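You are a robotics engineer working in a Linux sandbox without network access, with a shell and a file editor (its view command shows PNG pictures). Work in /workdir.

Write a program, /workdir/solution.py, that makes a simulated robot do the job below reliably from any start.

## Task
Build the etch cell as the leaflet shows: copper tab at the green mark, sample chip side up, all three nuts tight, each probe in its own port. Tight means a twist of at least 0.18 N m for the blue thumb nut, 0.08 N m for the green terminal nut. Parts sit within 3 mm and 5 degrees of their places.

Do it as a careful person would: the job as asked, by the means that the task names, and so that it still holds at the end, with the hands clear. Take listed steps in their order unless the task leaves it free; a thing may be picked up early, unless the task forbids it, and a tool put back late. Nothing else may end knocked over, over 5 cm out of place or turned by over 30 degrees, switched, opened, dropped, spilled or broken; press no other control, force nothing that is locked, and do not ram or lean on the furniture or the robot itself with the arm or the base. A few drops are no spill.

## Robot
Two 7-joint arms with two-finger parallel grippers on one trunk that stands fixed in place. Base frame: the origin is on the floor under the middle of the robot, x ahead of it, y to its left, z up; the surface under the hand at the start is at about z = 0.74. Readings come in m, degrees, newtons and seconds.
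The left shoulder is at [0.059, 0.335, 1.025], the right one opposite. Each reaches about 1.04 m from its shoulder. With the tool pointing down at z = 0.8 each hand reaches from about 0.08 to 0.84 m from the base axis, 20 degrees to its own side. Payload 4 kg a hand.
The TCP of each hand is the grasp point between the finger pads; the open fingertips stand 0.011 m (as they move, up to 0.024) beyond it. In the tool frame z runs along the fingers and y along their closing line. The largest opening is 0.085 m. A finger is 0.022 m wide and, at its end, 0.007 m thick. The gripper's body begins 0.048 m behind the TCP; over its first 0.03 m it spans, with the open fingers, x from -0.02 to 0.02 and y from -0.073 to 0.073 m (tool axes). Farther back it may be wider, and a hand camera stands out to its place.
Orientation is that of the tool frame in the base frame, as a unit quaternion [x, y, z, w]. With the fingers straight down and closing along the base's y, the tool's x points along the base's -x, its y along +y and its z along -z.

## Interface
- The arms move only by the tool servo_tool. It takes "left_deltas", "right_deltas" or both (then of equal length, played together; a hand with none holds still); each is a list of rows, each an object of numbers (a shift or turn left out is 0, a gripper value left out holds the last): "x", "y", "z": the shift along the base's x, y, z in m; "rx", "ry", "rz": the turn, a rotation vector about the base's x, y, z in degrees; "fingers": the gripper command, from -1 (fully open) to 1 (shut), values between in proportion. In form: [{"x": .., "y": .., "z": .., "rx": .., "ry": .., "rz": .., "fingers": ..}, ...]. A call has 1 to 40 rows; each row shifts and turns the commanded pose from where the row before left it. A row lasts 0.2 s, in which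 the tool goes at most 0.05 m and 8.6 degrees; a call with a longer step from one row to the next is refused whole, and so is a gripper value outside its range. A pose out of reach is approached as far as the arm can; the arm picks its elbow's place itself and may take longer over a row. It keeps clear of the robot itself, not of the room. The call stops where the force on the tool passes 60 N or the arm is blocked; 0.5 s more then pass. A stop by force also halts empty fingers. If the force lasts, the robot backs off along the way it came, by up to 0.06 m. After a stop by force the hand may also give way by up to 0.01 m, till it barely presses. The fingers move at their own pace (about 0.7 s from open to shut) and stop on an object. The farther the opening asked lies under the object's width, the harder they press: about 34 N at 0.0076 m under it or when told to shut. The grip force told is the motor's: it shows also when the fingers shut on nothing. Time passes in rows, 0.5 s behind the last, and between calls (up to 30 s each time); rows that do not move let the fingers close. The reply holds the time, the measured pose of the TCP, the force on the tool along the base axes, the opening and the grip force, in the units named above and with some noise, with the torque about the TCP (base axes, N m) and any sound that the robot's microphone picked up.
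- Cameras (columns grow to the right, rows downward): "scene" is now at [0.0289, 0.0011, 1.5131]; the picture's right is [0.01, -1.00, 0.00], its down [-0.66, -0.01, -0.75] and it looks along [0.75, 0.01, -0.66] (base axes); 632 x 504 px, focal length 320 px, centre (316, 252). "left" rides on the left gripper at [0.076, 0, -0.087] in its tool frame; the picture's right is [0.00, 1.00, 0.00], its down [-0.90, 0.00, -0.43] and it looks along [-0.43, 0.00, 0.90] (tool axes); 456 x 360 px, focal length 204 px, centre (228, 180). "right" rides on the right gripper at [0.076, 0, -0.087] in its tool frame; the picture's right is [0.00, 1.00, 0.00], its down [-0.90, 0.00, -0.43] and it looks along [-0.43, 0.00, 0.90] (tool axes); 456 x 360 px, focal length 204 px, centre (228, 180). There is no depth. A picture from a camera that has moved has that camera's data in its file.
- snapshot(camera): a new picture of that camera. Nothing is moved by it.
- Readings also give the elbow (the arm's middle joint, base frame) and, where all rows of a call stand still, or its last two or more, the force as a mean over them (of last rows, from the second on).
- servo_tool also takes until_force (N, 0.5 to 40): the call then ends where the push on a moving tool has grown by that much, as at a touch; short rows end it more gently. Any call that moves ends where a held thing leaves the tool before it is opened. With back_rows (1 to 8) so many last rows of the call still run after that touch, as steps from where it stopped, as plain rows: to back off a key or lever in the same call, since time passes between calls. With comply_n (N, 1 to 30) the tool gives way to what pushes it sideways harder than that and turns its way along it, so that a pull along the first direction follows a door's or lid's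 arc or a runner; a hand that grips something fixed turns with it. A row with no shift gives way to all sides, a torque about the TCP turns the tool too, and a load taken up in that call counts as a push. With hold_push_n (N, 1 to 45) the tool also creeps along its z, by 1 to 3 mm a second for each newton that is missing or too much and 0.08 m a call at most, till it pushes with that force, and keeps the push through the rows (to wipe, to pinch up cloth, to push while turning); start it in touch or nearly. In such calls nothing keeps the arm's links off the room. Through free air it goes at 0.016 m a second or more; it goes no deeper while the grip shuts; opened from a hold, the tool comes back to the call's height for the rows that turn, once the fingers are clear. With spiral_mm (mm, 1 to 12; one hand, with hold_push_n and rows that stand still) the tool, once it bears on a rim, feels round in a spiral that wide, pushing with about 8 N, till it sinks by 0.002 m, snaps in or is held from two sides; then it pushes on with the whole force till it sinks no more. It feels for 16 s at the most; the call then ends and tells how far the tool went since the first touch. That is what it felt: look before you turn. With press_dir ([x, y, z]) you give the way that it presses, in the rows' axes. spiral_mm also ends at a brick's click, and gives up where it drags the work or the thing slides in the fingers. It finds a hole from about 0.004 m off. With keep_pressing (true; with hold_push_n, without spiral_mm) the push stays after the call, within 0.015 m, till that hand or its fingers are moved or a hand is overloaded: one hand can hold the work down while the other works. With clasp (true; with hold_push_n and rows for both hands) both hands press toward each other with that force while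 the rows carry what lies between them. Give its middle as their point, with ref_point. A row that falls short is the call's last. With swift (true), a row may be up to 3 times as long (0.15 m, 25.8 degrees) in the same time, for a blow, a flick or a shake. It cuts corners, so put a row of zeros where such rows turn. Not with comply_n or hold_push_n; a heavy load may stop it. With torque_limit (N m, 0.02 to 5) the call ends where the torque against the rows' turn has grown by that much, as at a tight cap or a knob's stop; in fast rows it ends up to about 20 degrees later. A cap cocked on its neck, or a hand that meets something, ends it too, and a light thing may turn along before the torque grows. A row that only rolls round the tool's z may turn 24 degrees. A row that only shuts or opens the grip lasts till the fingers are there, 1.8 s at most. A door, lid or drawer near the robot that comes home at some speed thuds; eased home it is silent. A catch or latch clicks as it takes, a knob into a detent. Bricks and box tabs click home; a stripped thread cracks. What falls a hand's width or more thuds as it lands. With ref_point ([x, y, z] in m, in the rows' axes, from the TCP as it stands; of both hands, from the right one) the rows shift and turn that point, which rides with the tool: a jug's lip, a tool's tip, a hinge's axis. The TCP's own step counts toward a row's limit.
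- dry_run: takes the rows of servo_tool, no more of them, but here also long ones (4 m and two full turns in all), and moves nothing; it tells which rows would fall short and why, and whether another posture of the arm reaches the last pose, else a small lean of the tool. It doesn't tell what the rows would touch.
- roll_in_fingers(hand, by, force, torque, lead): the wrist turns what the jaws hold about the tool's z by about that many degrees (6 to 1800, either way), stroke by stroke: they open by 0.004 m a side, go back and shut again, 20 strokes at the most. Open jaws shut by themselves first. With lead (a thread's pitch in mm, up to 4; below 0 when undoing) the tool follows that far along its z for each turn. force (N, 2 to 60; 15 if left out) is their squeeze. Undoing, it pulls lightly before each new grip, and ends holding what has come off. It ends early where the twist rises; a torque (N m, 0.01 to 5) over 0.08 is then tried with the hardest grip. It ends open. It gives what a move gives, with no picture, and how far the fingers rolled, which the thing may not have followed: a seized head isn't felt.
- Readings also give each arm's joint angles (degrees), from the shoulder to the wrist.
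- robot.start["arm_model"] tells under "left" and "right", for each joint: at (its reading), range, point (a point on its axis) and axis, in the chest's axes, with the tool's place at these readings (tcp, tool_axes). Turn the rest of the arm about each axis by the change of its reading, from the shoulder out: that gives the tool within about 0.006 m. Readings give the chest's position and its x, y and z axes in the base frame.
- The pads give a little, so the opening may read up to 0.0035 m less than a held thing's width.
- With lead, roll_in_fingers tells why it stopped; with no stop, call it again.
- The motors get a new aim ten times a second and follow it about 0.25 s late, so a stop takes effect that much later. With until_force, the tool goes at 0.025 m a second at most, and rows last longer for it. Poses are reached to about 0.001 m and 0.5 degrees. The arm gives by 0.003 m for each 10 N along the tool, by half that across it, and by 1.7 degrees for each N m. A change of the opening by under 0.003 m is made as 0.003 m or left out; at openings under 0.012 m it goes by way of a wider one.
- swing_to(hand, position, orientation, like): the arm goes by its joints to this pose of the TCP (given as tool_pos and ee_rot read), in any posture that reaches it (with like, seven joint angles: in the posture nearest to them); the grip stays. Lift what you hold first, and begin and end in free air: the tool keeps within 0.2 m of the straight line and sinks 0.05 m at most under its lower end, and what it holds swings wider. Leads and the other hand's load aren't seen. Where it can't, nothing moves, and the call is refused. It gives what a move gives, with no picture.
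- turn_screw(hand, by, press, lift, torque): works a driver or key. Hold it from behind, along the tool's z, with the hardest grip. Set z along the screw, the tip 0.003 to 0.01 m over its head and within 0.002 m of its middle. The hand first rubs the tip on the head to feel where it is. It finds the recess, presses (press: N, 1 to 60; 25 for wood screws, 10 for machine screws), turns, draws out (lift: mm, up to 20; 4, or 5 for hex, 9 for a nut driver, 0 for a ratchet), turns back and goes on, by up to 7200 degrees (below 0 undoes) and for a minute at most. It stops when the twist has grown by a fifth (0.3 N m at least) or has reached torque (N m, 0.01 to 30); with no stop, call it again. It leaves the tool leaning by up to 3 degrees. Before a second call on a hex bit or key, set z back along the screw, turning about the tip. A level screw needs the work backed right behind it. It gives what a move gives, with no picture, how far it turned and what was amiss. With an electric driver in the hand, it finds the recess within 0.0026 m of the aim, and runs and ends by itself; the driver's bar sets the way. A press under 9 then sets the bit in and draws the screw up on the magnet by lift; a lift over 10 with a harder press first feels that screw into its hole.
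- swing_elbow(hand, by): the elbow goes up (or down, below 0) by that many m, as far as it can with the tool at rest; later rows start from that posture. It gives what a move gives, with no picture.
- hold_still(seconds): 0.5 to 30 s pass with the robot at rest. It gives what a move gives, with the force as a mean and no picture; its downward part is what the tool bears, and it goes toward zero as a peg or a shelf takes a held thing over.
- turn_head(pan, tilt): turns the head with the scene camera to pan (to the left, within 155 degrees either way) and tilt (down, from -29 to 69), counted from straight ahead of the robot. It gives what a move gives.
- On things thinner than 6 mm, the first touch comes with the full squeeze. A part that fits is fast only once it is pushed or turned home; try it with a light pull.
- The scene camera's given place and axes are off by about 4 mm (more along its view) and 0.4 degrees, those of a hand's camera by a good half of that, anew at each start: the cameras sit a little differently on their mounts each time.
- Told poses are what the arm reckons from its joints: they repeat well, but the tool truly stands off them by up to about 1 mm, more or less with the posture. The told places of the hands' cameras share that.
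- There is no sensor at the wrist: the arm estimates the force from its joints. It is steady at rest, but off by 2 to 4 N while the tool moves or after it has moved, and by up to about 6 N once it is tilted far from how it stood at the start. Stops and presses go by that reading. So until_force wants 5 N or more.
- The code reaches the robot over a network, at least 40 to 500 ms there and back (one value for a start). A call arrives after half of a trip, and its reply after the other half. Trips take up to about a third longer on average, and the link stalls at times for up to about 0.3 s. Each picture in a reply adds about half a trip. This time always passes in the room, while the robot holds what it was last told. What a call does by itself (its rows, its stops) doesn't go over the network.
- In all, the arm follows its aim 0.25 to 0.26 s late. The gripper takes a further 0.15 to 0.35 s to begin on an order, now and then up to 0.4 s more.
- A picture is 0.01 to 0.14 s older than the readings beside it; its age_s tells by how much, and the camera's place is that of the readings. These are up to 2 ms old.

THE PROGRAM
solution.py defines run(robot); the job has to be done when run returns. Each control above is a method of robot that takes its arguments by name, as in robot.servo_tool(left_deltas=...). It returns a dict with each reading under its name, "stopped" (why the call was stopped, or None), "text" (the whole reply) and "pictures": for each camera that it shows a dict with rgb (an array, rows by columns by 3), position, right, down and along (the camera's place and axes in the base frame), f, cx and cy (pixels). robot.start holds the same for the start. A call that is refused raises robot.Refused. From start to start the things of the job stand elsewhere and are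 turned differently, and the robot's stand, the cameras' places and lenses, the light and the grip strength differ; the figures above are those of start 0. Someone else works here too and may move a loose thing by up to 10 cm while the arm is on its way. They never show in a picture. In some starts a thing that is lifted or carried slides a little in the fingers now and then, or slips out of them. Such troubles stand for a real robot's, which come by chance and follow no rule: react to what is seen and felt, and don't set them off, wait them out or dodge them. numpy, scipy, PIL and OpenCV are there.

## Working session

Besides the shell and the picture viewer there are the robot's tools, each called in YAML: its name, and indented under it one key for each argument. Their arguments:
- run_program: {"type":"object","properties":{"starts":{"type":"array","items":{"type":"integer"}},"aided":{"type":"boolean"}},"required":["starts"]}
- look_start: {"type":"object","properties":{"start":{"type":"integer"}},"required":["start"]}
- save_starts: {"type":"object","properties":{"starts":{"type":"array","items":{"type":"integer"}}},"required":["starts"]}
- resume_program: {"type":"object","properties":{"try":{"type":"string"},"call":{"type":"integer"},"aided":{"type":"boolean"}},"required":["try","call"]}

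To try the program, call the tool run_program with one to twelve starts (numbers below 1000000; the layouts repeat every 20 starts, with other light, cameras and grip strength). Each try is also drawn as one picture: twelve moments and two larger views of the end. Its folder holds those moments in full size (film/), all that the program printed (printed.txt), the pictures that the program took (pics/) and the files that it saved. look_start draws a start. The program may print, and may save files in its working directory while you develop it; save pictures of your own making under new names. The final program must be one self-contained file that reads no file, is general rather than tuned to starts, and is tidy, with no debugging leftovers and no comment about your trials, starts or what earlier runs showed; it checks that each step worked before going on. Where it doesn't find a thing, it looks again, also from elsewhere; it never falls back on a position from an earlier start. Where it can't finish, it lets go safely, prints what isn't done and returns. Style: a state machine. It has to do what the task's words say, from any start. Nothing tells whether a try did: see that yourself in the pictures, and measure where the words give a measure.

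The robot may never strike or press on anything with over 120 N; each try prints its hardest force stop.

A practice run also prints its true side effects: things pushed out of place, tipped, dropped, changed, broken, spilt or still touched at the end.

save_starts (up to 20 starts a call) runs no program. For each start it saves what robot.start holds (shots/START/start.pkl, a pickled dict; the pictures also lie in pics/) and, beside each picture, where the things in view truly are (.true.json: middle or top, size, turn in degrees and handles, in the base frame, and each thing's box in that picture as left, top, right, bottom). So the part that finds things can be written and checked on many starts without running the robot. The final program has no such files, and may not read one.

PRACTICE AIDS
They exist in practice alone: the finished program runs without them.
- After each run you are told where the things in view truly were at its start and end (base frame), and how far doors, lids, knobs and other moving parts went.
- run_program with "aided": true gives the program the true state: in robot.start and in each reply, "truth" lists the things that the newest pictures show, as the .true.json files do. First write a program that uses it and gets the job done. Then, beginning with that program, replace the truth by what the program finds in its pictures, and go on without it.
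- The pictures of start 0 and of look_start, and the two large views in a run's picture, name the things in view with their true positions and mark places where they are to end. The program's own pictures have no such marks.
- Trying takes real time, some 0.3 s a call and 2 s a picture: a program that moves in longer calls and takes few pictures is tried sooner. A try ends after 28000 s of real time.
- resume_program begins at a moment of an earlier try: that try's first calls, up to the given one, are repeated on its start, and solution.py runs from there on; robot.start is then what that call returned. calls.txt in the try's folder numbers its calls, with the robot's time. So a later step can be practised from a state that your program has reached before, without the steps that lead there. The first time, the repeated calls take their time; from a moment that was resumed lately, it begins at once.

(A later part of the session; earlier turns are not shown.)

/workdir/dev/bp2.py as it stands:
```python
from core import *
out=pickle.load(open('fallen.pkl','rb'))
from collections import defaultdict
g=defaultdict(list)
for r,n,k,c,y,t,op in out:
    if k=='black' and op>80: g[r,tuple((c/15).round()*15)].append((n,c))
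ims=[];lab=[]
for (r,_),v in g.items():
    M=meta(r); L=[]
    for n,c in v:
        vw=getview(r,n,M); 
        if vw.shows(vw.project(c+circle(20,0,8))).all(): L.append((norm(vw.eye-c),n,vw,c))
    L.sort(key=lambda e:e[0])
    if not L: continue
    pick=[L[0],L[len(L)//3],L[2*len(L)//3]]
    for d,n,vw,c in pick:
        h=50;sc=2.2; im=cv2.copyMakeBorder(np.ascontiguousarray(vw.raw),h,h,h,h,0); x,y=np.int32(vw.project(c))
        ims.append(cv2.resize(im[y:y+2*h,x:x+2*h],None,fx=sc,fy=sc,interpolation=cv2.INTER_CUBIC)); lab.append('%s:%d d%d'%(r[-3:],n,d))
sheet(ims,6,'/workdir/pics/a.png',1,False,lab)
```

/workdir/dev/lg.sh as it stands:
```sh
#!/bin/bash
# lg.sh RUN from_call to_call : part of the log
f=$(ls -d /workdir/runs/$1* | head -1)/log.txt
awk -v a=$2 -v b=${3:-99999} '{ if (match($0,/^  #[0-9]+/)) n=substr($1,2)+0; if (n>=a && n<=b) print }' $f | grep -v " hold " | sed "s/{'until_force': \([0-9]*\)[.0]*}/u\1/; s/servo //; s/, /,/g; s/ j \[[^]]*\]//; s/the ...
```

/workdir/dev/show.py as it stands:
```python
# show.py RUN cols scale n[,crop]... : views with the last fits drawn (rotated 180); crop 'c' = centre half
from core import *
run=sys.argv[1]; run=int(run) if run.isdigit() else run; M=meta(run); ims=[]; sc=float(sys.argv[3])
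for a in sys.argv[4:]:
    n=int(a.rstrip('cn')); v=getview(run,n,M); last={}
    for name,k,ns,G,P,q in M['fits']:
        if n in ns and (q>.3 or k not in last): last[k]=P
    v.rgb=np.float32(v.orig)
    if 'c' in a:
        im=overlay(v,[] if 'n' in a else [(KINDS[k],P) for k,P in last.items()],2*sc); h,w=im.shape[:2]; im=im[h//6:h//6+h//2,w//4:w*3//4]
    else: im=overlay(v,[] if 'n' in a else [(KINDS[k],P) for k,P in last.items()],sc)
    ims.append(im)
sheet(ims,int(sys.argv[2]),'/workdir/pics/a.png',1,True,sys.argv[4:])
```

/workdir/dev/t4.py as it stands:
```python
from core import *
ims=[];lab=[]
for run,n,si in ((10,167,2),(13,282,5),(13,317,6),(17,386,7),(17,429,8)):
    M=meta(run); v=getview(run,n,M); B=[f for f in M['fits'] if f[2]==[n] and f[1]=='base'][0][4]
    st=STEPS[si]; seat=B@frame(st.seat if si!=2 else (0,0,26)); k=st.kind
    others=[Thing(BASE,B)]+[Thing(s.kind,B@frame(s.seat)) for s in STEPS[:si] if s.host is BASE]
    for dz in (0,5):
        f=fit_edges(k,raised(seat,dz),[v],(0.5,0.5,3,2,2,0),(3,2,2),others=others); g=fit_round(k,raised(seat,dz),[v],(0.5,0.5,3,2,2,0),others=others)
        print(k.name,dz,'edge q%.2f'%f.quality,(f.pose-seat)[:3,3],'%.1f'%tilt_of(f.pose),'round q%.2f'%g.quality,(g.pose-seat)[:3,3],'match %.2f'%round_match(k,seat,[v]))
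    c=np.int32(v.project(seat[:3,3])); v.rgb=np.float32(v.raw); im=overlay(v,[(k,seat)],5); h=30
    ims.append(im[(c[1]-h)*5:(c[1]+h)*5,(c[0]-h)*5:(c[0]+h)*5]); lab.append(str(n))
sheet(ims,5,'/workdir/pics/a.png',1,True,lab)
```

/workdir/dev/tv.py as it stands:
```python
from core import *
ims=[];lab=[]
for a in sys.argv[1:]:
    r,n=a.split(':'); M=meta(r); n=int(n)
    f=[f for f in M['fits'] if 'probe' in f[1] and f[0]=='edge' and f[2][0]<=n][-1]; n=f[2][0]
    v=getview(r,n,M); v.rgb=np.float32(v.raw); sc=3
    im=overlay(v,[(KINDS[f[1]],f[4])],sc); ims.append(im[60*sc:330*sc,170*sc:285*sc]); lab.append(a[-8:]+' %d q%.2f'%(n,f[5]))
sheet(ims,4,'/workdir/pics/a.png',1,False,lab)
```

```bash
cd /workdir/dev; ./lg.sh 031_start89 835 1140 150 | grep -v "^    patch\|^    round\|dry" | awk '!/^  #/ || /open [0-7]/ || /STOP/' | head -120
```

```text
  #835 t2119 r n1  pos [476.1,12.7,767.9] F [1.7,0.3,0.6] open 13.7 gf 21 
  #836 t2121 r n7  pos [475.9,12.2,822.8] F [1.2,0.0,-0.7] open 13.7 gf 21 
    edge black probe [838] q1.00 [516.1 -54.6 801.8 y-150.4 t89.9] d(0.01 -0.01 -2.94 | -0.0 -0.0 0.0)
    edge black probe [838] q1.00 [514.7 -51.6 799.8 y-130.3 t87.1] d(-2.05 -0.03 0.36 | 0.0 2.8 -0.0)
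    edge black probe [838] q0.94 [514.7 -51.6 799.8 y-131.0 t87.2] d(2.02 -0.03 0.35 | -0.0 2.7 -0.0)
    edge black probe [838] q1.00 [514.7 -51.6 799.7 y-130.0 t87.0] d(-6.10 -0.03 0.34 | 0.0 2.9 -0.0)
    edge black probe [838] q0.51 [515.3 -52.5 800.1 y-170.7 t92.7] d(6.25 0.10 -0.71 | 0.0 -2.8 0.0)
== ALIGN black probe call 838 real 4497
  #839 t2131 r n40  pos [633.9,-70.9,962.8] F [0.4,-0.1,-0.2] open 13.7 gf 20 
  #840 t2132 r n1  pos [634.3,-71.3,962.5] F [0.8,0.6,-1.2] open 13.7 gf 20 
    edge black probe [842] q1.00 [651.6 -81.5 887.3 y148.4 t0.2] d(-0.13 -0.03 -0.00 | 0.0 -0.0 0.0)
  #843 t2136 r n9 u7 pos [634.1,-71.3,927.3] F [1.4,-1.0,1.7] open 13.7 gf 21 
  #846 t2138 r n1 u7 pos [634.1,-71.3,925.5] F [0.2,-0.4,0.4] open 13.7 gf 21 
  #849 t2141 r n1 u7 pos [634.0,-71.5,924.5] F [1.5,-1.3,0.1] open 13.7 gf 20 
  #852 t2143 r n1 u7 pos [634.2,-71.2,923.4] F [1.0,-0.2,-0.1] open 13.7 gf 21 
== INSERT black probe call 854 real 4519
  #855 t2147 r n8 u7 pos [634.4,-71.5,922.9] F [0.9,-0.3,-0.1] open 13.7 gf 21 STOP stopped in row 8 (right hand): force
  #856 t2164 r n3 {'hold_push_n': 5,'spiral_mm': 4,'press_dir': [0,0,-1]} pos [635.7,-70.4,918.7] F [-0.1,-3.2,5.7] open 14.0 gf 21 
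      the right tool went since the first touch: [0.0012,0.0011,-0.0042]
  #857 t2166 r n5 u25 pos [635.3,-70.7,928.4] F [1.1,-1.7,-1.2] open 14.0 gf 21 
== ALIGN black probe call 857 real 4595
  #858 t2168 r n5  pos [633.5,-71.8,962.7] F [2.4,-0.7,-0.8] open 14.0 gf 20 
    edge black probe [860] q0.83 [651.1 -82.1 887.1 y148.6 t0.1] d(-0.78 -0.02 0.00 | -0.0 -0.0 -0.0)
  #861 t2172 r n9 u7 pos [633.2,-71.7,927.5] F [-0.2,-0.9,0.8] open 14.0 gf 21 
== INSERT black probe call 863 real 4603
  #864 t2176 r n11 u7 pos [633.6,-72.1,918.8] F [1.6,-1.2,1.9] open 14.0 gf 20 STOP stopped in row 11 (right hand): force
  #865 t2194 r n3 {'hold_push_n': 5,'spiral_mm': 4,'press_dir': [0,0,-1]} pos [630.5,-71.9,915.0] F [2.9,-1.0,4.8] open 14.0 gf 21 
      the right tool went since the first touch: [-0.0032,0.0001,-0.0037]
  #866 t2196 r n6 u25 pos [630.7,-71.9,927.0] F [3.1,-0.9,-1.0] open 14.0 gf 21 
== ALIGN black probe call 866 real 4684
  #867 t2197 r n5  pos [632.9,-71.8,962.9] F [2.0,1.4,0.5] open 14.0 gf 20 
    edge black probe [869] q0.89 [651.4 -82.7 887.7 y148.8 t0.2] d(-1.29 0.04 0.00 | -0.0 -0.0 0.0)
  #870 t2201 r n9 u7 pos [632.1,-70.4,927.0] F [1.3,0.5,1.6] open 14.0 gf 20 
== INSERT black probe call 872 real 4691
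  #873 t2205 r n11 u7 pos [632.0,-70.8,915.1] F [1.3,-1.3,2.1] open 14.0 gf 21 
    edge black probe [875] q0.85 [650.7 -82.0 839.7 y148.8 t0.1] d(-0.02 0.06 -0.00 | -0.0 -0.0 0.0)
  #876 t2208 r n12 u9 pos [632.8,-70.3,914.6] F [1.7,-0.2,1.7] open 14.0 gf 21 STOP stopped in row 4 (right hand): force
  #877 t2210 r n1  pos [631.3,-70.1,914.2] F [1.5,-0.4,0.1] open 23.9 gf 0 
      heard: thud
  #878 t2211 r n4 u7 pos [631.9,-70.8,926.8] F [2.5,-1.5,-0.7] open 23.9 gf 0 
== CHECK black probe call 878 real 4715
  #879 t2212 r n3  pos [631.6,-70.9,959.4] F [0.5,-1.2,-1.7] open 23.9 gf 0 
    edge base [886] q0.99 [649.9 -70.3 739.9 y-89.3 t0.0] d(0.15 -0.05 -0.15 | 0.0 0.0 -0.0)
    edge base [886] q0.99 [649.9 -70.3 739.8 y-89.3 t0.0] d(0.15 -0.04 -0.15 | 0.0 0.0 -0.0)
    edge grey lid [886] q1.00 [650.1 -70.2 829.9 y-89.5 t0.0] d(-0.43 -0.54 0.00 | 0.0 0.0 0.2)
    edge black probe [883,886] q0.01 [650.2 -81.7 799.3 y-89.5 t0.5] d(-0.02 0.00 -2.57 | -0.3 0.4 0.0)
PRINT black probe: it is not seen in its seat
== RECOVER black probe call 886 real 4726
== SURVEY black probe call 886 real 4726
    edge base [891,894,897,900] q0.80 [649.0 -72.1 740.4 y90.5 t0.0] d(-3.87 -7.16 0.36 | 0.0 0.0 2.5)
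    edge base [891,894,897,900] q0.18 [689.6 29.7 743.7 y6.8 t0.0] d(4.32 5.12 3.73 | 0.0 0.0 -1.2)
    edge base [891,894,897,900] q0.49 [671.1 106.4 736.3 y3.8 t0.0] d(1.03 -1.72 -3.72 | 0.0 0.0 -0.2)
    edge base [891,894,897,900] q0.30 [724.0 -40.6 743.9 y174.0 t0.0] d(-2.05 0.30 3.85 | 0.0 0.0 2.0)
    edge base [891,894,897,900,906,909,912,915] q0.74 [649.7 -70.3 740.1 y90.8 t0.0] d(1.68 0.22 0.10 | 0.0 0.0 -1.2)
    edge base [891,894,897,900,906,909,912,915] q0.44 [748.5 -70.7 742.7 y90.8 t0.0] d(-2.80 -2.36 2.71 | 0.0 0.0 -1.2)
    edge base [891,894,897,900,906,909,912,915] q0.51 [648.8 -6.2 740.1 y90.8 t0.0] d(-6.33 -2.58 0.07 | 0.0 0.0 -1.2)
    edge base [891,894,897,900,906,909,912,915] q0.39 [672.1 106.5 736.0 y3.8 t0.0] d(-2.30 -5.32 -4.03 | 0.0 0.0 -0.2)
    edge cell tray [891,894,897,900,906,909,912,915] q0.33 [887.2 -347.9 740.0 y-91.7 t0.0] d(-0.12 1.21 0.00 | 0.0 0.0 0.3)
    edge plate tray [891,894,897,900,906,909,912,915] q0.25 [685.6 24.2 740.0 y-176.2 t0.0] d(-3.62 0.02 0.00 | 0.0 0.0 -0.2)
    edge cell tray [891,894,897,900,906,909,912,915] q0.76 [640.6 -344.1 740.0 y-89.9 t0.0] d(0.05 -1.37 0.00 | 0.0 0.0 -1.9)
    edge plate tray [891,894,897,900,906,909,912,915] q0.85 [635.1 230.8 740.0 y-86.2 t0.0] d(1.27 1.10 0.00 | 0.0 0.0 1.8)
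== NEXT_STEP black probe call 915 real 4775
    found base [649.7 -70.3 740.1 y-89.2 t0.0]
    found plate tray [635.1 230.8 740.0 y-86.2 t0.0]
    found cell tray [640.6 -344.1 740.0 y-89.9 t0.0]
    found leaflet [640.6 -344.1 740.0 y-89.9 t0.0]
    found copper plate [649.6 -69.4 761.1 y-89.4 t0.0]
    found beige sample plate [650.2 -69.2 766.1 y-89.2 t0.0]
    found purple chip sample [649.8 -69.7 766.1 y-89.2 t0.0]
    found black seal plate [650.1 -69.7 776.1 y-89.5 t0.0]
    found white cell body [650.2 -69.6 781.1 y-89.6 t0.0]
    found orange ring [648.6 16.0 793.1 y-89.2 t0.0]
    found orange ring [651.4 -156.5 793.1 y-89.2 t0.0]
    found blue thumb nut [648.5 16.1 798.1 y-89.2 t0.0]
    found blue thumb nut [651.0 -157.0 798.1 y-89.2 t0.0]
    found green terminal nut [592.3 -70.6 766.1 y-89.4 t0.0]
    found grey lid [649.9 -70.2 830.1 y-89.4 t0.0]
    found yellow probe [650.8 -105.6 802.1 y-89.6 t0.0]
    found black probe [762.6 -322.0 750.0 y-89.9 t0.0]
    found blue probe [762.6 -277.8 750.0 y-89.9 t0.0]
    found red probe [762.3 -365.9 750.0 y-89.9 t0.0]
== LOCATE black probe call 915 real 4775
    any black probe [922,919] q0.23 [791.3 -280.5 823.4 y69.7 t91.9] d(28.66 41.49 73.36 | 84.4 60.6 -81.6)
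== SEARCH black probe call 922 real 4787
PRINT black probe: looking for it
    any black probe [922,919] q0.23 [726.4 -230.6 757.1 y-2.0 t88.8] d(-50.99 1.60 58.12 | 0.3 88.8 -0.4)
    any black probe [922] q0.24 [644.2 -140.0 759.9 y47.2 t92.2] d(53.22 43.95 60.89 | 101.5 44.4 -97.7)
    any black probe [919] q0.04 [544.0 4.6 747.3 y26.5 t80.4] d(-47.56 -26.73 48.31 | -18.6 78.9 22.0)
    any black probe [922] q0.33 [745.1 -323.0 721.4 y-81.5 t88.1] d(11.16 57.98 22.36 | 61.8 71.6 -63.8)
    any black probe [922,919] q0.43 [843.2 -171.2 786.9 y-98.3 t89.6] d(3.13 70.29 87.85 | 76.0 64.1 -76.6)
    any black probe [919,922] q0.08 [730.2 -464.2 724.9 y81.5 t87.2] d(-26.47 -49.38 25.89 | -61.0 70.9 64.1)
    any black probe [922,919] q0.18 [799.7 -291.6 759.3 y-77.4 t101.6] d(14.03 -46.15 25.34 | -88.6 69.9 72.5)
    any black probe [922] q0.41 [678.3 -146.3 791.7 y-131.9 t88.6] d(53.43 57.51 57.66 | 98.6 42.1 -101.0)
    any black probe [919] q0.03 [592.8 17.6 781.3 y-55.1 t84.7] d(-32.63 35.62 47.32 | 40.5 77.5 -44.4)
    any black probe [919,922] q0.31 [742.4 -443.4 787.1 y72.8 t82.7] d(-5.75 -69.64 53.15 | -50.3 71.4 57.6)
    any black probe [922,919] q0.34 [890.3 -261.2 776.6 y151.7 t83.7] d(58.79 -19.89 42.61 | -105.7 24.7 117.8)
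    any black probe [919,922] q0.32 [803.0 -426.8 796.5 y-57.8 t96.8] d(43.38 -36.22 62.50 | -97.7 55.2 86.5)
    any black probe [919] q0.58 [827.8 -252.9 841.3 y82.2 t83.8] d(-10.93 -67.26 47.34 | -58.2 68.6 65.1)
    any black probe [922] q0.00 [611.1 -250.7 852.5 y177.0 t92.3] d(-71.85 -12.75 58.48 | 2.5 92.3 -2.4)
    any black probe [919,922] q0.30 [759.6 -333.5 814.9 y-83.5 t89.6] d(-13.02 28.04 20.92 | 64.3 71.9 -64.7)
    any black probe [922,919] q0.42 [835.9 -199.5 870.8 y-94.1 t89.6] d(19.10 41.45 76.81 | 72.4 66.8 -72.9)
    any black probe [919,922] q0.25 [764.0 -287.8 820.9 y-85.2 t77.6] d(-0.81 61.12 26.89 | 57.0 61.8 -70.9)
    any black probe [926] q0.08 [512.6 232.9 741.2 y-63.8 t92.8] d(34.12 -27.49 42.22 | -90.4 56.5 86.1)
    any black probe [926] q0.12 [515.7 251.1 727.2 y-102.9 t87.5] d(30.68 94.69 28.15 | 76.2 61.4 -79.6)
    any black probe [929,932,926] q0.02 [501.7 -330.9 725.3 y-88.4 t93.0] d(7.56 -41.15 26.28 | -71.3 71.5 67.6)
    any black probe [926] q0.34 [533.8 168.1 761.8 y179.8 t91.1] d(-35.25 -3.31 62.80 | 0.3 91.1 -0.3)
    any black probe [929,932] q0.00 [748.3 -221.9 754.2 y-4.8 t93.6] d(42.85 -4.67 55.21 | -128.8 5.3 121.0)
    any black probe [929,926] q0.00 [790.4 16.3 731.0 y173.5 t90.0] d(93.24 -5.40 31.97 | -123.9 7.0 123.9)
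    any black probe [929,932,926] q0.50 [691.9 -117.2 750.8 y-97.5 t85.9] d(-8.07 52.08 51.84 | 69.8 64.0 -75.1)
    any black probe [926] q0.46 [742.8 -78.3 769.4 y-103.5 t89.5] d(-8.82 44.57 70.37 | 78.7 62.1 -79.4)
    any black probe [929] q0.14 [724.6 -254.0 759.8 y167.3 t96.2] d(-47.25 8.79 60.78 | 11.5 95.7 -10.5)
    any black probe [929,935,932] q0.04 [578.9 -229.1 723.6 y3.0 t86.5] d(-48.33 -8.20 24.55 | -1.8 86.5 2.0)
    any black probe [929,926] q0.00 [755.9 -73.5 727.3 y118.0 t90.0] d(50.31 -37.03 28.27 | -89.3 53.7 89.3)
    any black probe [929,926] q0.38 [628.0 -6.2 768.2 y-126.1 t87.7] d(35.49 51.69 69.15 | 93.4 46.4 -97.2)
    any black probe [929,932,926] q0.07 [494.9 -293.7 738.1 y87.2 t85.2] d(7.80 -38.34 39.06 | -63.9 66.8 69.5)
    any black probe [935,932,929] q0.03 [509.7 -329.8 745.2 y-110.5 t89.7] d(22.70 46.74 46.21 | 83.1 58.8 -83.5)
    any black probe [926,932] q0.06 [716.8 -212.1 735.9 y81.4 t86.4] d(17.70 -78.39 36.94 | -61.5 69.6 65.4)
    any black probe [929,932] q0.55 [683.3 -141.7 755.9 y35.5 t91.3] d(64.79 52.28 56.89 | 108.0 35.1 -105.6)
    any black probe [935,929] q0.00 [772.6 -375.0 739.1 y177.0 t93.3] d(-88.39 -16.77 40.08 | 2.5 93.3 -2.4)
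    any black probe [929,932,926] q0.02 [455.9 -307.8 819.1 y91.0 t85.6] d(-16.33 -49.22 85.12 | -67.5 65.0 72.8)
```

```bash
cd /workdir/dev; sed -i 's/\.raw\b/.orig/g' land.py t12.py t21.py t32.py t4.py t9.py tv.py; grep -n "raw" crop.py crop2.py zoom.py bp2.py | head -5; python3 show.py 031_start89 4 1.0 838c 842c 854cn 860c 869c 875c 883n 886n; ./lg.sh 031_start89 795 838 150 | grep -v "^    patch\|^    round\|dry\|^    any" | head -60
```

```text
crop.py:11:    v.rgb=np.float32(v.raw); im=overlay(v,[(k,P)] if e else [],sc)
crop2.py:8:        v=getview(run,n,M); c=v.project(1000*np.array(t['centre'])); v.rgb=np.float32(v.raw); im=overlay(v,[],sc)
zoom.py:8:    v.rgb=np.float32(v.raw)
bp2.py:17:        h=50;sc=2.2; im=cv2.copyMakeBorder(np.ascontiguousarray(vw.raw),h,h,h,h,0); x,y=np.int32(vw.project(c))
  #795 t2043 r n1  pos [667.0,-233.0,921.4] F [0.7,0.4,0.3] open 84.8 gf 0 
  #796 t2048 r n23  pos [688.3,-237.6,921.9] F [1.3,-0.1,-1.0] open 84.8 gf 0 
  #799 t2054 r n16  pos [675.8,-237.2,921.9] F [0.8,-0.3,-0.8] open 84.8 gf 0 
== CHOOSE black probe call 801 real 4438
== PICK black probe call 802 real 4445
    plan right spot grip (-19.58 0.00 -58.00 | 0.0 90.0 0.0) take [676.3 -245.7 774.4 y-61.4 t7.5] leave [489.0 1.7 766.6 y-60.0 t0.0]
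  #803 t2061 r n1  pos [675.8,-237.1,922.1] F [0.8,-0.3,-0.9] open 23.9 gf 0 
  #804 t2063 r n9  pos [676.4,-245.2,806.0] F [0.4,-0.9,1.8] open 23.9 gf 0 
  #807 t2067 r n7 u7 pos [675.3,-245.0,778.8] F [1.3,-0.7,0.4] open 23.9 gf 0 
  #808 t2068 r n4 u7 pos [675.7,-245.0,774.5] F [1.7,-0.2,0.5] open 23.9 gf 0 
  #809 t2070 r n1  pos [675.8,-244.9,774.6] F [2.1,-0.1,-0.1] open 13.7 gf 21 
  #810 t2072 r n7  pos [676.2,-245.1,829.4] F [1.1,0.0,-0.4] open 13.7 gf 21 
    edge black probe [812] q0.79 [707.9 -297.5 809.6 y-150.2 t89.8] d(0.01 0.21 -3.18 | -0.0 -0.0 0.0)
    edge black probe [812] q0.88 [706.1 -295.1 811.9 y-157.9 t90.8] d(2.33 0.08 -0.24 | -0.0 -1.0 0.0)
    edge black probe [812] q0.86 [706.9 -296.4 810.8 y-160.7 t91.2] d(5.22 0.09 -1.74 | -0.0 -1.4 0.0)
    edge black probe [812] q0.90 [706.0 -294.9 812.0 y-128.0 t86.8] d(-1.56 0.11 0.02 | -0.0 3.0 -0.0)
    edge black probe [812] q0.53 [706.9 -296.0 810.5 y-176.3 t93.4] d(8.99 0.16 -1.41 | -0.0 -3.6 0.0)
== SET_DOWN black probe call 812 real 4458
  #813 t2081 r n33  pos [487.1,2.0,785.6] F [1.9,0.0,-0.1] open 13.7 gf 21 
    edge black probe [815] q0.90 [517.0 -48.8 771.9 y-103.4 t89.7] d(-0.00 -0.03 0.15 | -0.0 -0.0 -0.0)
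  #816 t2084 r n7 u7 pos [488.7,2.4,766.7] F [1.0,1.2,3.2] open 13.7 gf 21 
  #817 t2086 r n6 u7 pos [488.5,2.3,766.7] F [0.7,1.2,2.2] open 13.7 gf 21 STOP stopped in row 5 (right hand): force
  #818 t2087 r n1  pos [488.6,2.5,766.7] F [1.0,1.4,1.5] open 23.6 gf 0 
  #819 t2089 r n4 u7 pos [488.4,2.3,779.2] F [1.0,-0.5,-1.2] open 23.6 gf 0 
== LOCATE black probe call 819 real 4472
  #820 t2091 r n6  pos [488.2,1.9,921.3] F [2.2,-1.6,-2.2] open 23.6 gf 0 
  #821 t2093 r n1  pos [488.2,1.9,921.0] F [2.1,-1.5,-2.4] open 85.1 gf 0 
  #822 t2097 r n15  pos [496.2,8.4,921.5] F [0.7,-2.1,-0.9] open 85.1 gf 0 
  #825 t2102 r n16  pos [483.5,7.7,921.3] F [1.7,-0.5,0.1] open 85.1 gf 0 
== CHOOSE black probe call 827 real 4481
== PICK black probe call 828 real 4484
    plan right seat grip (-20.97 0.00 -74.73 | 0.0 45.0 0.0) take [476.9 12.1 767.8 y-68.8 t45.5] leave [632.9 -71.1 876.6 y148.6 t45.0]
  #829 t2108 r n1  pos [483.4,7.7,921.4] F [1.9,-0.4,0.1] open 23.6 gf 0 
  #830 t2112 r n19  pos [476.8,11.0,799.0] F [1.6,-0.4,1.1] open 23.6 gf 0 
  #833 t2116 r n7 u7 pos [475.9,12.6,772.7] F [0.2,-0.6,0.7] open 23.6 gf 0 
  #834 t2117 r n4 u7 pos [476.1,12.9,767.9] F [1.8,0.5,0.6] open 23.6 gf 0 
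  #835 t2119 r n1  pos [476.1,12.7,767.9] F [1.7,0.3,0.6] open 13.7 gf 21 
  #836 t2121 r n7  pos [475.9,12.2,822.8] F [1.2,0.0,-0.7] open 13.7 gf 21 
    edge black probe [838] q1.00 [516.1 -54.6 801.8 y-150.4 t89.9] d(0.01 -0.01 -2.94 | -0.0 -0.0 0.0)
    edge black probe [838] q1.00 [514.7 -51.6 799.8 y-130.3 t87.1] d(-2.05 -0.03 0.36 | 0.0 2.8 -0.0)
    edge black probe [838] q0.94 [514.7 -51.6 799.8 y-131.0 t87.2] d(2.02 -0.03 0.35 | -0.0 2.7 -0.0)
    edge black probe [838] q1.00 [514.7 -51.6 799.7 y-130.0 t87.0] d(-6.10 -0.03 0.34 | 0.0 2.9 -0.0)
    edge black probe [838] q0.51 [515.3 -52.5 800.1 y-170.7 t92.7] d(6.25 0.10 -0.71 | 0.0 -2.8 0.0)
== ALIGN black probe call 838 real 4497
```

View /workdir/pics/a.png

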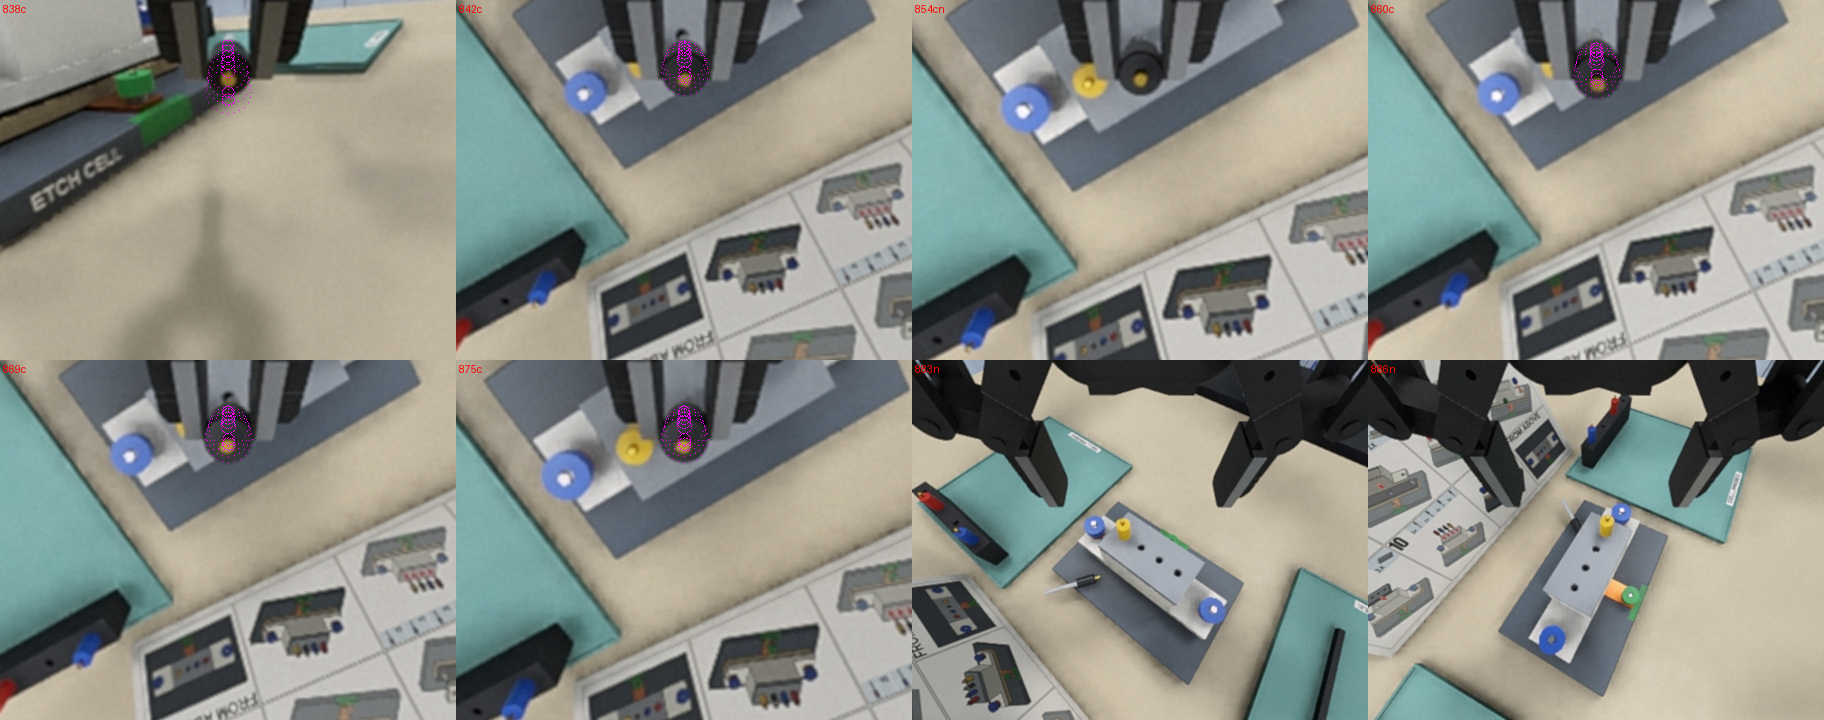

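```bash
cd /workdir/dev; ./lg.sh 031_start89 922 1200 150 | grep  "^==\|PRINT\|plan\|q0.[6-9]\|q1.0" | grep -v "base\|tray\|lid" | head -70; echo; for f in ../runs/0{21,22,24,26,28,31}_*/log.txt; do grep -B8 -A3 "spiral_mm" $f | grep "spiral_mm\|^==\|went since\|PRINT" | sed "s/{.*}//; s/ j \[.*//; s/real.*//; s/servo//; s/the .* tool went since the first touch//" | tr '\n' ' ' | sed "s/== INSERT/\n  /g; s/  */ /g" | grep '#' | sed "s|^|$(basename $(dirname $f)) |"; echo; done | grep . | cut -c1-210
```

```text
    any black probe [929,932] q0.61 [679.5 -127.3 785.7 y79.0 t96.0] d(20.42 67.65 51.66 | 82.8 67.2 -74.7)
    any black probe [926] q0.77 [723.8 -76.7 783.5 y-100.8 t87.8] d(24.27 35.75 49.46 | 75.9 62.0 -78.8)
    any black probe [929,932] q0.61 [679.5 -127.3 785.7 y79.0 t96.0] d(20.42 67.65 51.66 | 82.8 67.2 -74.7)
PRINT black probe: it is nowhere to be seen
== RECOVER black probe call 949 real 4872
== NEXT_STEP black probe call 949 real 4873
== LOCATE black probe call 949 real 4873
== SEARCH black probe call 949 real 4873
PRINT black probe: looking for it
    any black probe [953] q0.64 [626.9 -137.4 771.4 y95.1 t86.8] d(12.16 -71.48 37.39 | -69.5 65.3 73.6)
    any black probe [953] q0.61 [587.8 21.1 843.5 y-101.5 t79.1] d(1.48 77.04 49.49 | 68.7 56.1 -83.2)
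    any black probe [970] q0.64 [760.8 -162.5 749.6 y-35.4 t91.0] d(39.39 -30.49 50.61 | -107.8 34.9 105.9)
    any black probe [976,970] q0.63 [782.8 -297.4 781.0 y78.7 t91.0] d(-16.11 65.39 82.04 | 77.9 64.5 -76.5)
    any black probe [970] q0.73 [788.1 -188.6 803.9 y-115.0 t95.4] d(-39.55 -65.62 69.89 | -53.5 83.9 48.7)
    any black probe [970] q0.62 [764.7 -188.5 840.6 y86.4 t76.9] d(-12.81 -66.78 46.57 | -57.2 61.0 72.0)
PRINT black probe: it is nowhere to be seen
== RECOVER black probe call 976 real 4960
== NEXT_STEP black probe call 976 real 4960
== LOCATE black probe call 976 real 4960
== SEARCH black probe call 976 real 4960
PRINT black probe: looking for it
PRINT black probe: it is nowhere to be seen
== RECOVER black probe call 1003 real 5030
== SURVEY black probe call 1003 real 5030
    round blue probe [1024,1030] q0.89 [762.7 -277.9 750.0 y-89.9 t0.0] d(0.03 0.03 0.00 | 0.0 0.0 -0.0)
    patch blue probe [1024,1030] q0.94 [762.3 -278.7 749.9 y-89.9 t0.0] d(0.85 -0.31 -0.07 | 0.0 0.0 -0.0)
    round red probe [1030,1024] q0.94 [762.5 -365.9 750.0 y-89.9 t0.0] d(0.03 -0.26 0.00 | 0.0 0.0 -0.0)
    patch red probe [1030,1024] q0.95 [762.4 -366.0 750.8 y-89.9 t0.0] d(0.08 -0.11 0.77 | 0.0 0.0 -0.0)
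== NEXT_STEP black probe call 1030 real 5083
== LOCATE black probe call 1030 real 5083
== SEARCH black probe call 1037 real 5097
PRINT black probe: looking for it
    any black probe [1037] q0.66 [747.5 -316.2 759.4 y96.0 t90.6] d(14.26 65.22 60.43 | 64.5 72.9 -63.9)
    any black probe [1044,1047] q0.60 [682.9 -141.1 756.3 y35.8 t91.8] d(63.62 53.57 57.25 | 108.2 35.7 -104.7)
    any black probe [1044] q0.60 [782.9 -134.8 768.2 y-5.1 t88.4] d(-29.24 18.56 34.24 | 3.9 88.3 -4.0)
    any black probe [1044,1047] q0.60 [682.9 -141.1 756.3 y35.8 t91.8] d(63.62 53.57 57.25 | 108.2 35.7 -104.7)
    any black probe [1044] q0.60 [782.9 -134.8 768.2 y-5.1 t88.4] d(-29.24 18.56 34.24 | 3.9 88.3 -4.0)
PRINT black probe: it is nowhere to be seen
== RECOVER black probe call 1064 real 5190
== NEXT_STEP black probe call 1064 real 5190
== LOCATE black probe call 1064 real 5190
== SEARCH black probe call 1064 real 5190
PRINT black probe: looking for it
PRINT black probe: it does not get any nearer to its seat
== RECOVER black probe call 1064 real 5190
== NEXT_STEP black probe call 1064 real 5190
== LOCATE black probe call 1064 real 5190
== SEARCH black probe call 1064 real 5190
PRINT black probe: looking for it
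    any black probe [1068] q0.64 [592.8 19.6 832.6 y-101.4 t76.6] d(12.17 75.33 38.63 | 66.5 54.5 -84.2)
    any black probe [1085] q0.68 [765.2 -162.5 730.3 y144.6 t84.0] d(43.04 -30.29 31.31 | -100.4 32.5 111.6)
    any black probe [1085] q0.90 [756.3 -161.6 762.8 y-35.0 t91.4] d(63.01 -25.78 28.79 | -108.7 34.3 106.1)
== LOCATE black probe call 1091 real 5264
    any black probe [1095,1098] q0.85 [752.3 -162.7 765.4 y142.7 t83.3] d(41.84 -33.23 58.41 | -98.3 34.0 110.7)
== CHOOSE black probe call 1098 real 5284
== PICK black probe call 1099 real 5296
    plan right spot grip (-19.58 0.00 -58.00 | 0.0 90.0 0.0) take [706.9 -127.2 791.6 y-38.0 t0.1] leave [489.0 1.7 766.6 y-60.0 t0.0]
    edge black probe [1109] q0.68 [751.3 -163.0 826.5 y-124.2 t90.0] d(-0.00 -0.19 0.37 | 0.0 0.0 0.0)
    edge black probe [1109] q0.80 [751.2 -162.9 824.8 y-47.9 t87.6] d(-1.73 -0.17 0.45 | -0.0 2.3 -0.0)
    edge black probe [1109] q0.78 [753.0 -164.4 823.1 y171.2 t90.7] d(0.51 -0.21 -1.86 | 0.0 -0.7 0.0)
    edge black probe [1109] q0.62 [750.5 -162.4 833.2 y147.1 t94.3] d(2.63 -0.17 1.38 | 0.0 -4.4 -0.0)
    edge black probe [1109] q0.89 [753.9 -165.1 822.3 y151.2 t92.5] d(3.71 -0.20 -2.99 | 0.0 -2.5 0.0)
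== SET_DOWN black probe call 1109 real 5312
    edge black probe [1112] q0.74 [517.7 -47.9 771.8 y-88.7 t89.8] d(-0.00 -0.02 0.36 | 0.0 0.0 0.0)
    edge black probe [1112] q0.93 [517.8 -48.4 770.2 y-64.0 t88.5] d(-1.51 -0.17 -0.13 | -0.0 1.3 0.0)
    edge black probe [1112] q0.93 [517.8 -48.5 770.2 y-65.4 t88.9] d(2.41 -0.18 -0.27 | 0.0 0.9 0.0)
    edge black probe [1112] q0.96 [517.7 -48.2 770.3 y-63.1 t88.1] d(-5.41 -0.18 0.01 | -0.0 1.7 0.0)
    edge black probe [1112] q0.91 [518.0 -48.7 770.1 y-69.5 t89.4] d(6.31 -0.16 -0.50 | 0.0 0.4 -0.0)
== LOCATE black probe call 1116 real 5330
    any black probe [1121,1124] q0.98 [518.3 -46.0 748.3 y-58.5 t93.3] d(27.90 -45.89 57.52 | -94.8 53.1 89.5)

021_start49  yellow probe call 876 #878 t1989 r n3 pos [648.6, -105.8, 872.7] F [0.3, -0.9, 0.3] open 13.6 gf 26 : [-0.0009, -0.0007, -0.0433] 
021_start49  blue probe call 954 #956 t2121 r n3 pos [647.5, -61.6, 874.1] F [-1.9, 1.6, 1.6] open 14.0 gf 27 : [-0.0012, -0.002, -0.0436] 
021_start49  red probe call 1020 #1022 t2233 r n3 pos [647.3, -39.6, 900.1] F [-1.8, -0.9, 0.0] open 13.6 gf 27 : [-0.0008, -0.0026, -0.0169] == ALIGN red probe call 1023 
021_start49  red probe call 1029 #1031 t2253 r n3 pos [648.0, -38.9, 874.4] F [-1.5, 1.1, 0.8] open 13.6 gf 27 : [-0.0007, -0.0021, -0.0436] 
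026_start149  black probe call 747 #749 t1492 r n3 pos [636.9, -64.4, 874.1] F [-2.5, 0.1, -1.8] open 13.5 gf 32 : [0.0, -0.0021, -0.044] 
026_start152  blue probe call 1492 #1494 t2838 r n3 pos [645.1, -12.5, 910.0] F [-1.3, -2.8, 4.3] open 13.7 gf 26 : [-0.0001, 0.0008, -0.0032] == ALIGN blue probe call 1495 
026_start152  blue probe call 1510 #1512 t2870 r n3 pos [647.3, -13.6, 907.6] F [0.2, -0.1, 4.6] open 13.7 gf 26 : [0.0012, 0.0001, -0.0022] == ALIGN blue probe call 1513 
026_start152  blue probe call 1528 #1530 t2903 r n3 pos [647.9, -13.4, 905.4] F [-1.8, -0.2, 5.4] open 13.7 gf 26 : [0.0004, 0.0006, -0.0015] == ALIGN blue probe call 1531 
026_start152  blue probe call 1546 #1548 t2935 r n3 pos [648.6, -13.6, 904.1] F [-0.7, -0.9, 5.5] open 13.7 gf 26 : [0.0007, 0.0009, -0.0016] PRINT blue probe: it does not go in 
026_start152  blue probe call 1671 #1673 t3216 r n3 pos [648.3, -20.8, 910.5] F [-0.1, -1.6, -0.6] open 0.0 gf 22 : [0.0004, -0.0048, -0.0055] == ALIGN blue probe call 1674 
026_start152  red probe call 1874 #1876 t3598 r n3 pos [648.8, -11.8, 913.0] F [-2.6, -3.9, 5.3] open 13.7 gf 25 : [-0.0002, 0.0015, -0.0005] == ALIGN red probe call 1877 
026_start152  red probe call 1883 #1885 t3625 r n3 pos [649.2, -11.9, 912.7] F [-1.9, -3.3, 3.9] open 13.7 gf 26 : [0.0, 0.001, -0.0003] == ALIGN red probe call 1886 
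026_start152  red probe call 1895 #1897 t3655 r n3 pos [648.5, -11.6, 912.3] F [-1.1, -4.0, 4.2] open 13.7 gf 26 : [-0.0007, 0.0012, -0.0004] == ALIGN red probe call 1898 
026_start152  red probe call 1913 #1915 t3687 r n3 pos [643.1, -9.2, 868.8] F [-1.1, -1.9, -0.3] open 13.7 gf 26 : [-0.0057, 0.0037, -0.0436] 
026_start152  red probe call 1959 #1961 t3769 l n3 pos [667.6, 1.3, 917.8] F [-1.0, -0.8, 5.8] open 14.0 gf 26 : [0.0015, 0.0008, 0.0] == ALIGN red probe call 1962 
026_start152  red probe call 1974 #1976 t3802 l n3 pos [666.2, 0.5, 917.6] F [-1.9, -0.1, 6.0] open 13.7 gf 26 : [0.0008, 0.0003, -0.0001] == ALIGN red probe call 1977 
026_start152  red probe call 1989 #1991 t3835 l n3 pos [667.5, 0.1, 917.5] F [-1.3, -0.8, 5.3] open 13.7 gf 26 : [0.0014, 0.0003, 0.0] == ALIGN red probe call 1992 
026_start152  red probe call 2007 #2009 t3869 l n3 pos [666.6, 1.0, 917.5] F [-2.3, -0.9, 5.7] open 13.7 gf 26 : [0.001, 0.0004, 0.0] PRINT red probe: it does not go in 
026_start156  yellow probe call 752 #754 t1184 r n3 pos [641.3, -90.0, 917.7] F [4.6, 2.0, 1.2] open 14.0 gf 24 : [-0.0019, -0.0049, -0.0027] == ALIGN yellow probe call 755 
026_start156  yellow probe call 764 #766 t1209 r n3 pos [645.4, -93.0, 874.9] F [-0.4, -0.3, -0.7] open 13.6 gf 24 : [0.0028, -0.0069, -0.0424] 
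028_start165  yellow probe call 1166 #1168 t2205 r n3 pos [632.9, -75.4, 870.7] F [0.7, -1.0, 3.0] open 13.7 gf 39 : [-0.0028, 0.0013, -0.0007] 
028_start165  red probe call 1458 #1460 t2755 l n3 pos [640.1, 32.4, 870.0] F [2.1, -4.3, 7.0] open 13.7 gf 39 : [-0.0008, 0.0028, -0.0005] 
028_start171  yellow probe call 737 #739 t1448 r n3 pos [641.3, -60.8, 876.1] F [-1.6, 1.1, -1.7] open 13.7 gf 37 : [-0.0001, -0.0023, -0.0441] 
028_start171  yellow probe call 830 #832 t1620 r n3 pos [639.7, -60.4, 876.2] F [-0.3, -0.2, -2.6] open 13.7 gf 36 : [-0.0019, -0.0027, -0.0441] 
028_start171  black probe call 1076 #1078 t2105 r n3 pos [642.3, -32.8, 876.1] F [0.0, 0.8, -0.3] open 14.0 gf 33 : [-0.0009, -0.0029, -0.044] 
028_start171  red probe call 1376 #1378 t2692 l n3 pos [652.5, 18.6, 882.8] F [-0.4, -1.8, 4.0] open 13.7 gf 37 : [-0.0006, 0.0, -0.0002] 
028_start171  red probe call 1494 #1496 t2917 l n3 pos [644.4, 14.8, 876.5] F [-0.4, 0.3, -0.7] open 13.7 gf 37 : [-0.0007, 0.005, -0.044] 
028_start171  red probe call 1539 #1541 t2993 l n3 pos [644.3, 12.7, 876.7] F [0.9, -1.1, -0.4] open 13.7 gf 37 : [0.0009, 0.0047, -0.044] 
031_start89  black probe call 854 #856 t2164 r n3 pos [635.7, -70.4, 918.7] F [-0.1, -3.2, 5.7] open 14.0 gf 21 : [0.0012, 0.0011, -0.0042] == ALIGN black probe call 857 
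031_start89  black probe call 863 #865 t2194 r n3 pos [630.5, -71.9, 915.0] F [2.9, -1.0, 4.8] open 14.0 gf 21 : [-0.0032, 0.0001, -0.0037] == ALIGN black probe call 866 
031_start89  black probe call 1142 #1144 t2823 r n3 pos [634.9, -67.6, 917.7] F [2.3, -1.8, 5.1] open 14.0 gf 21 : [-0.0025, 0.0008, -0.0041] == ALIGN black probe call 1145 
```

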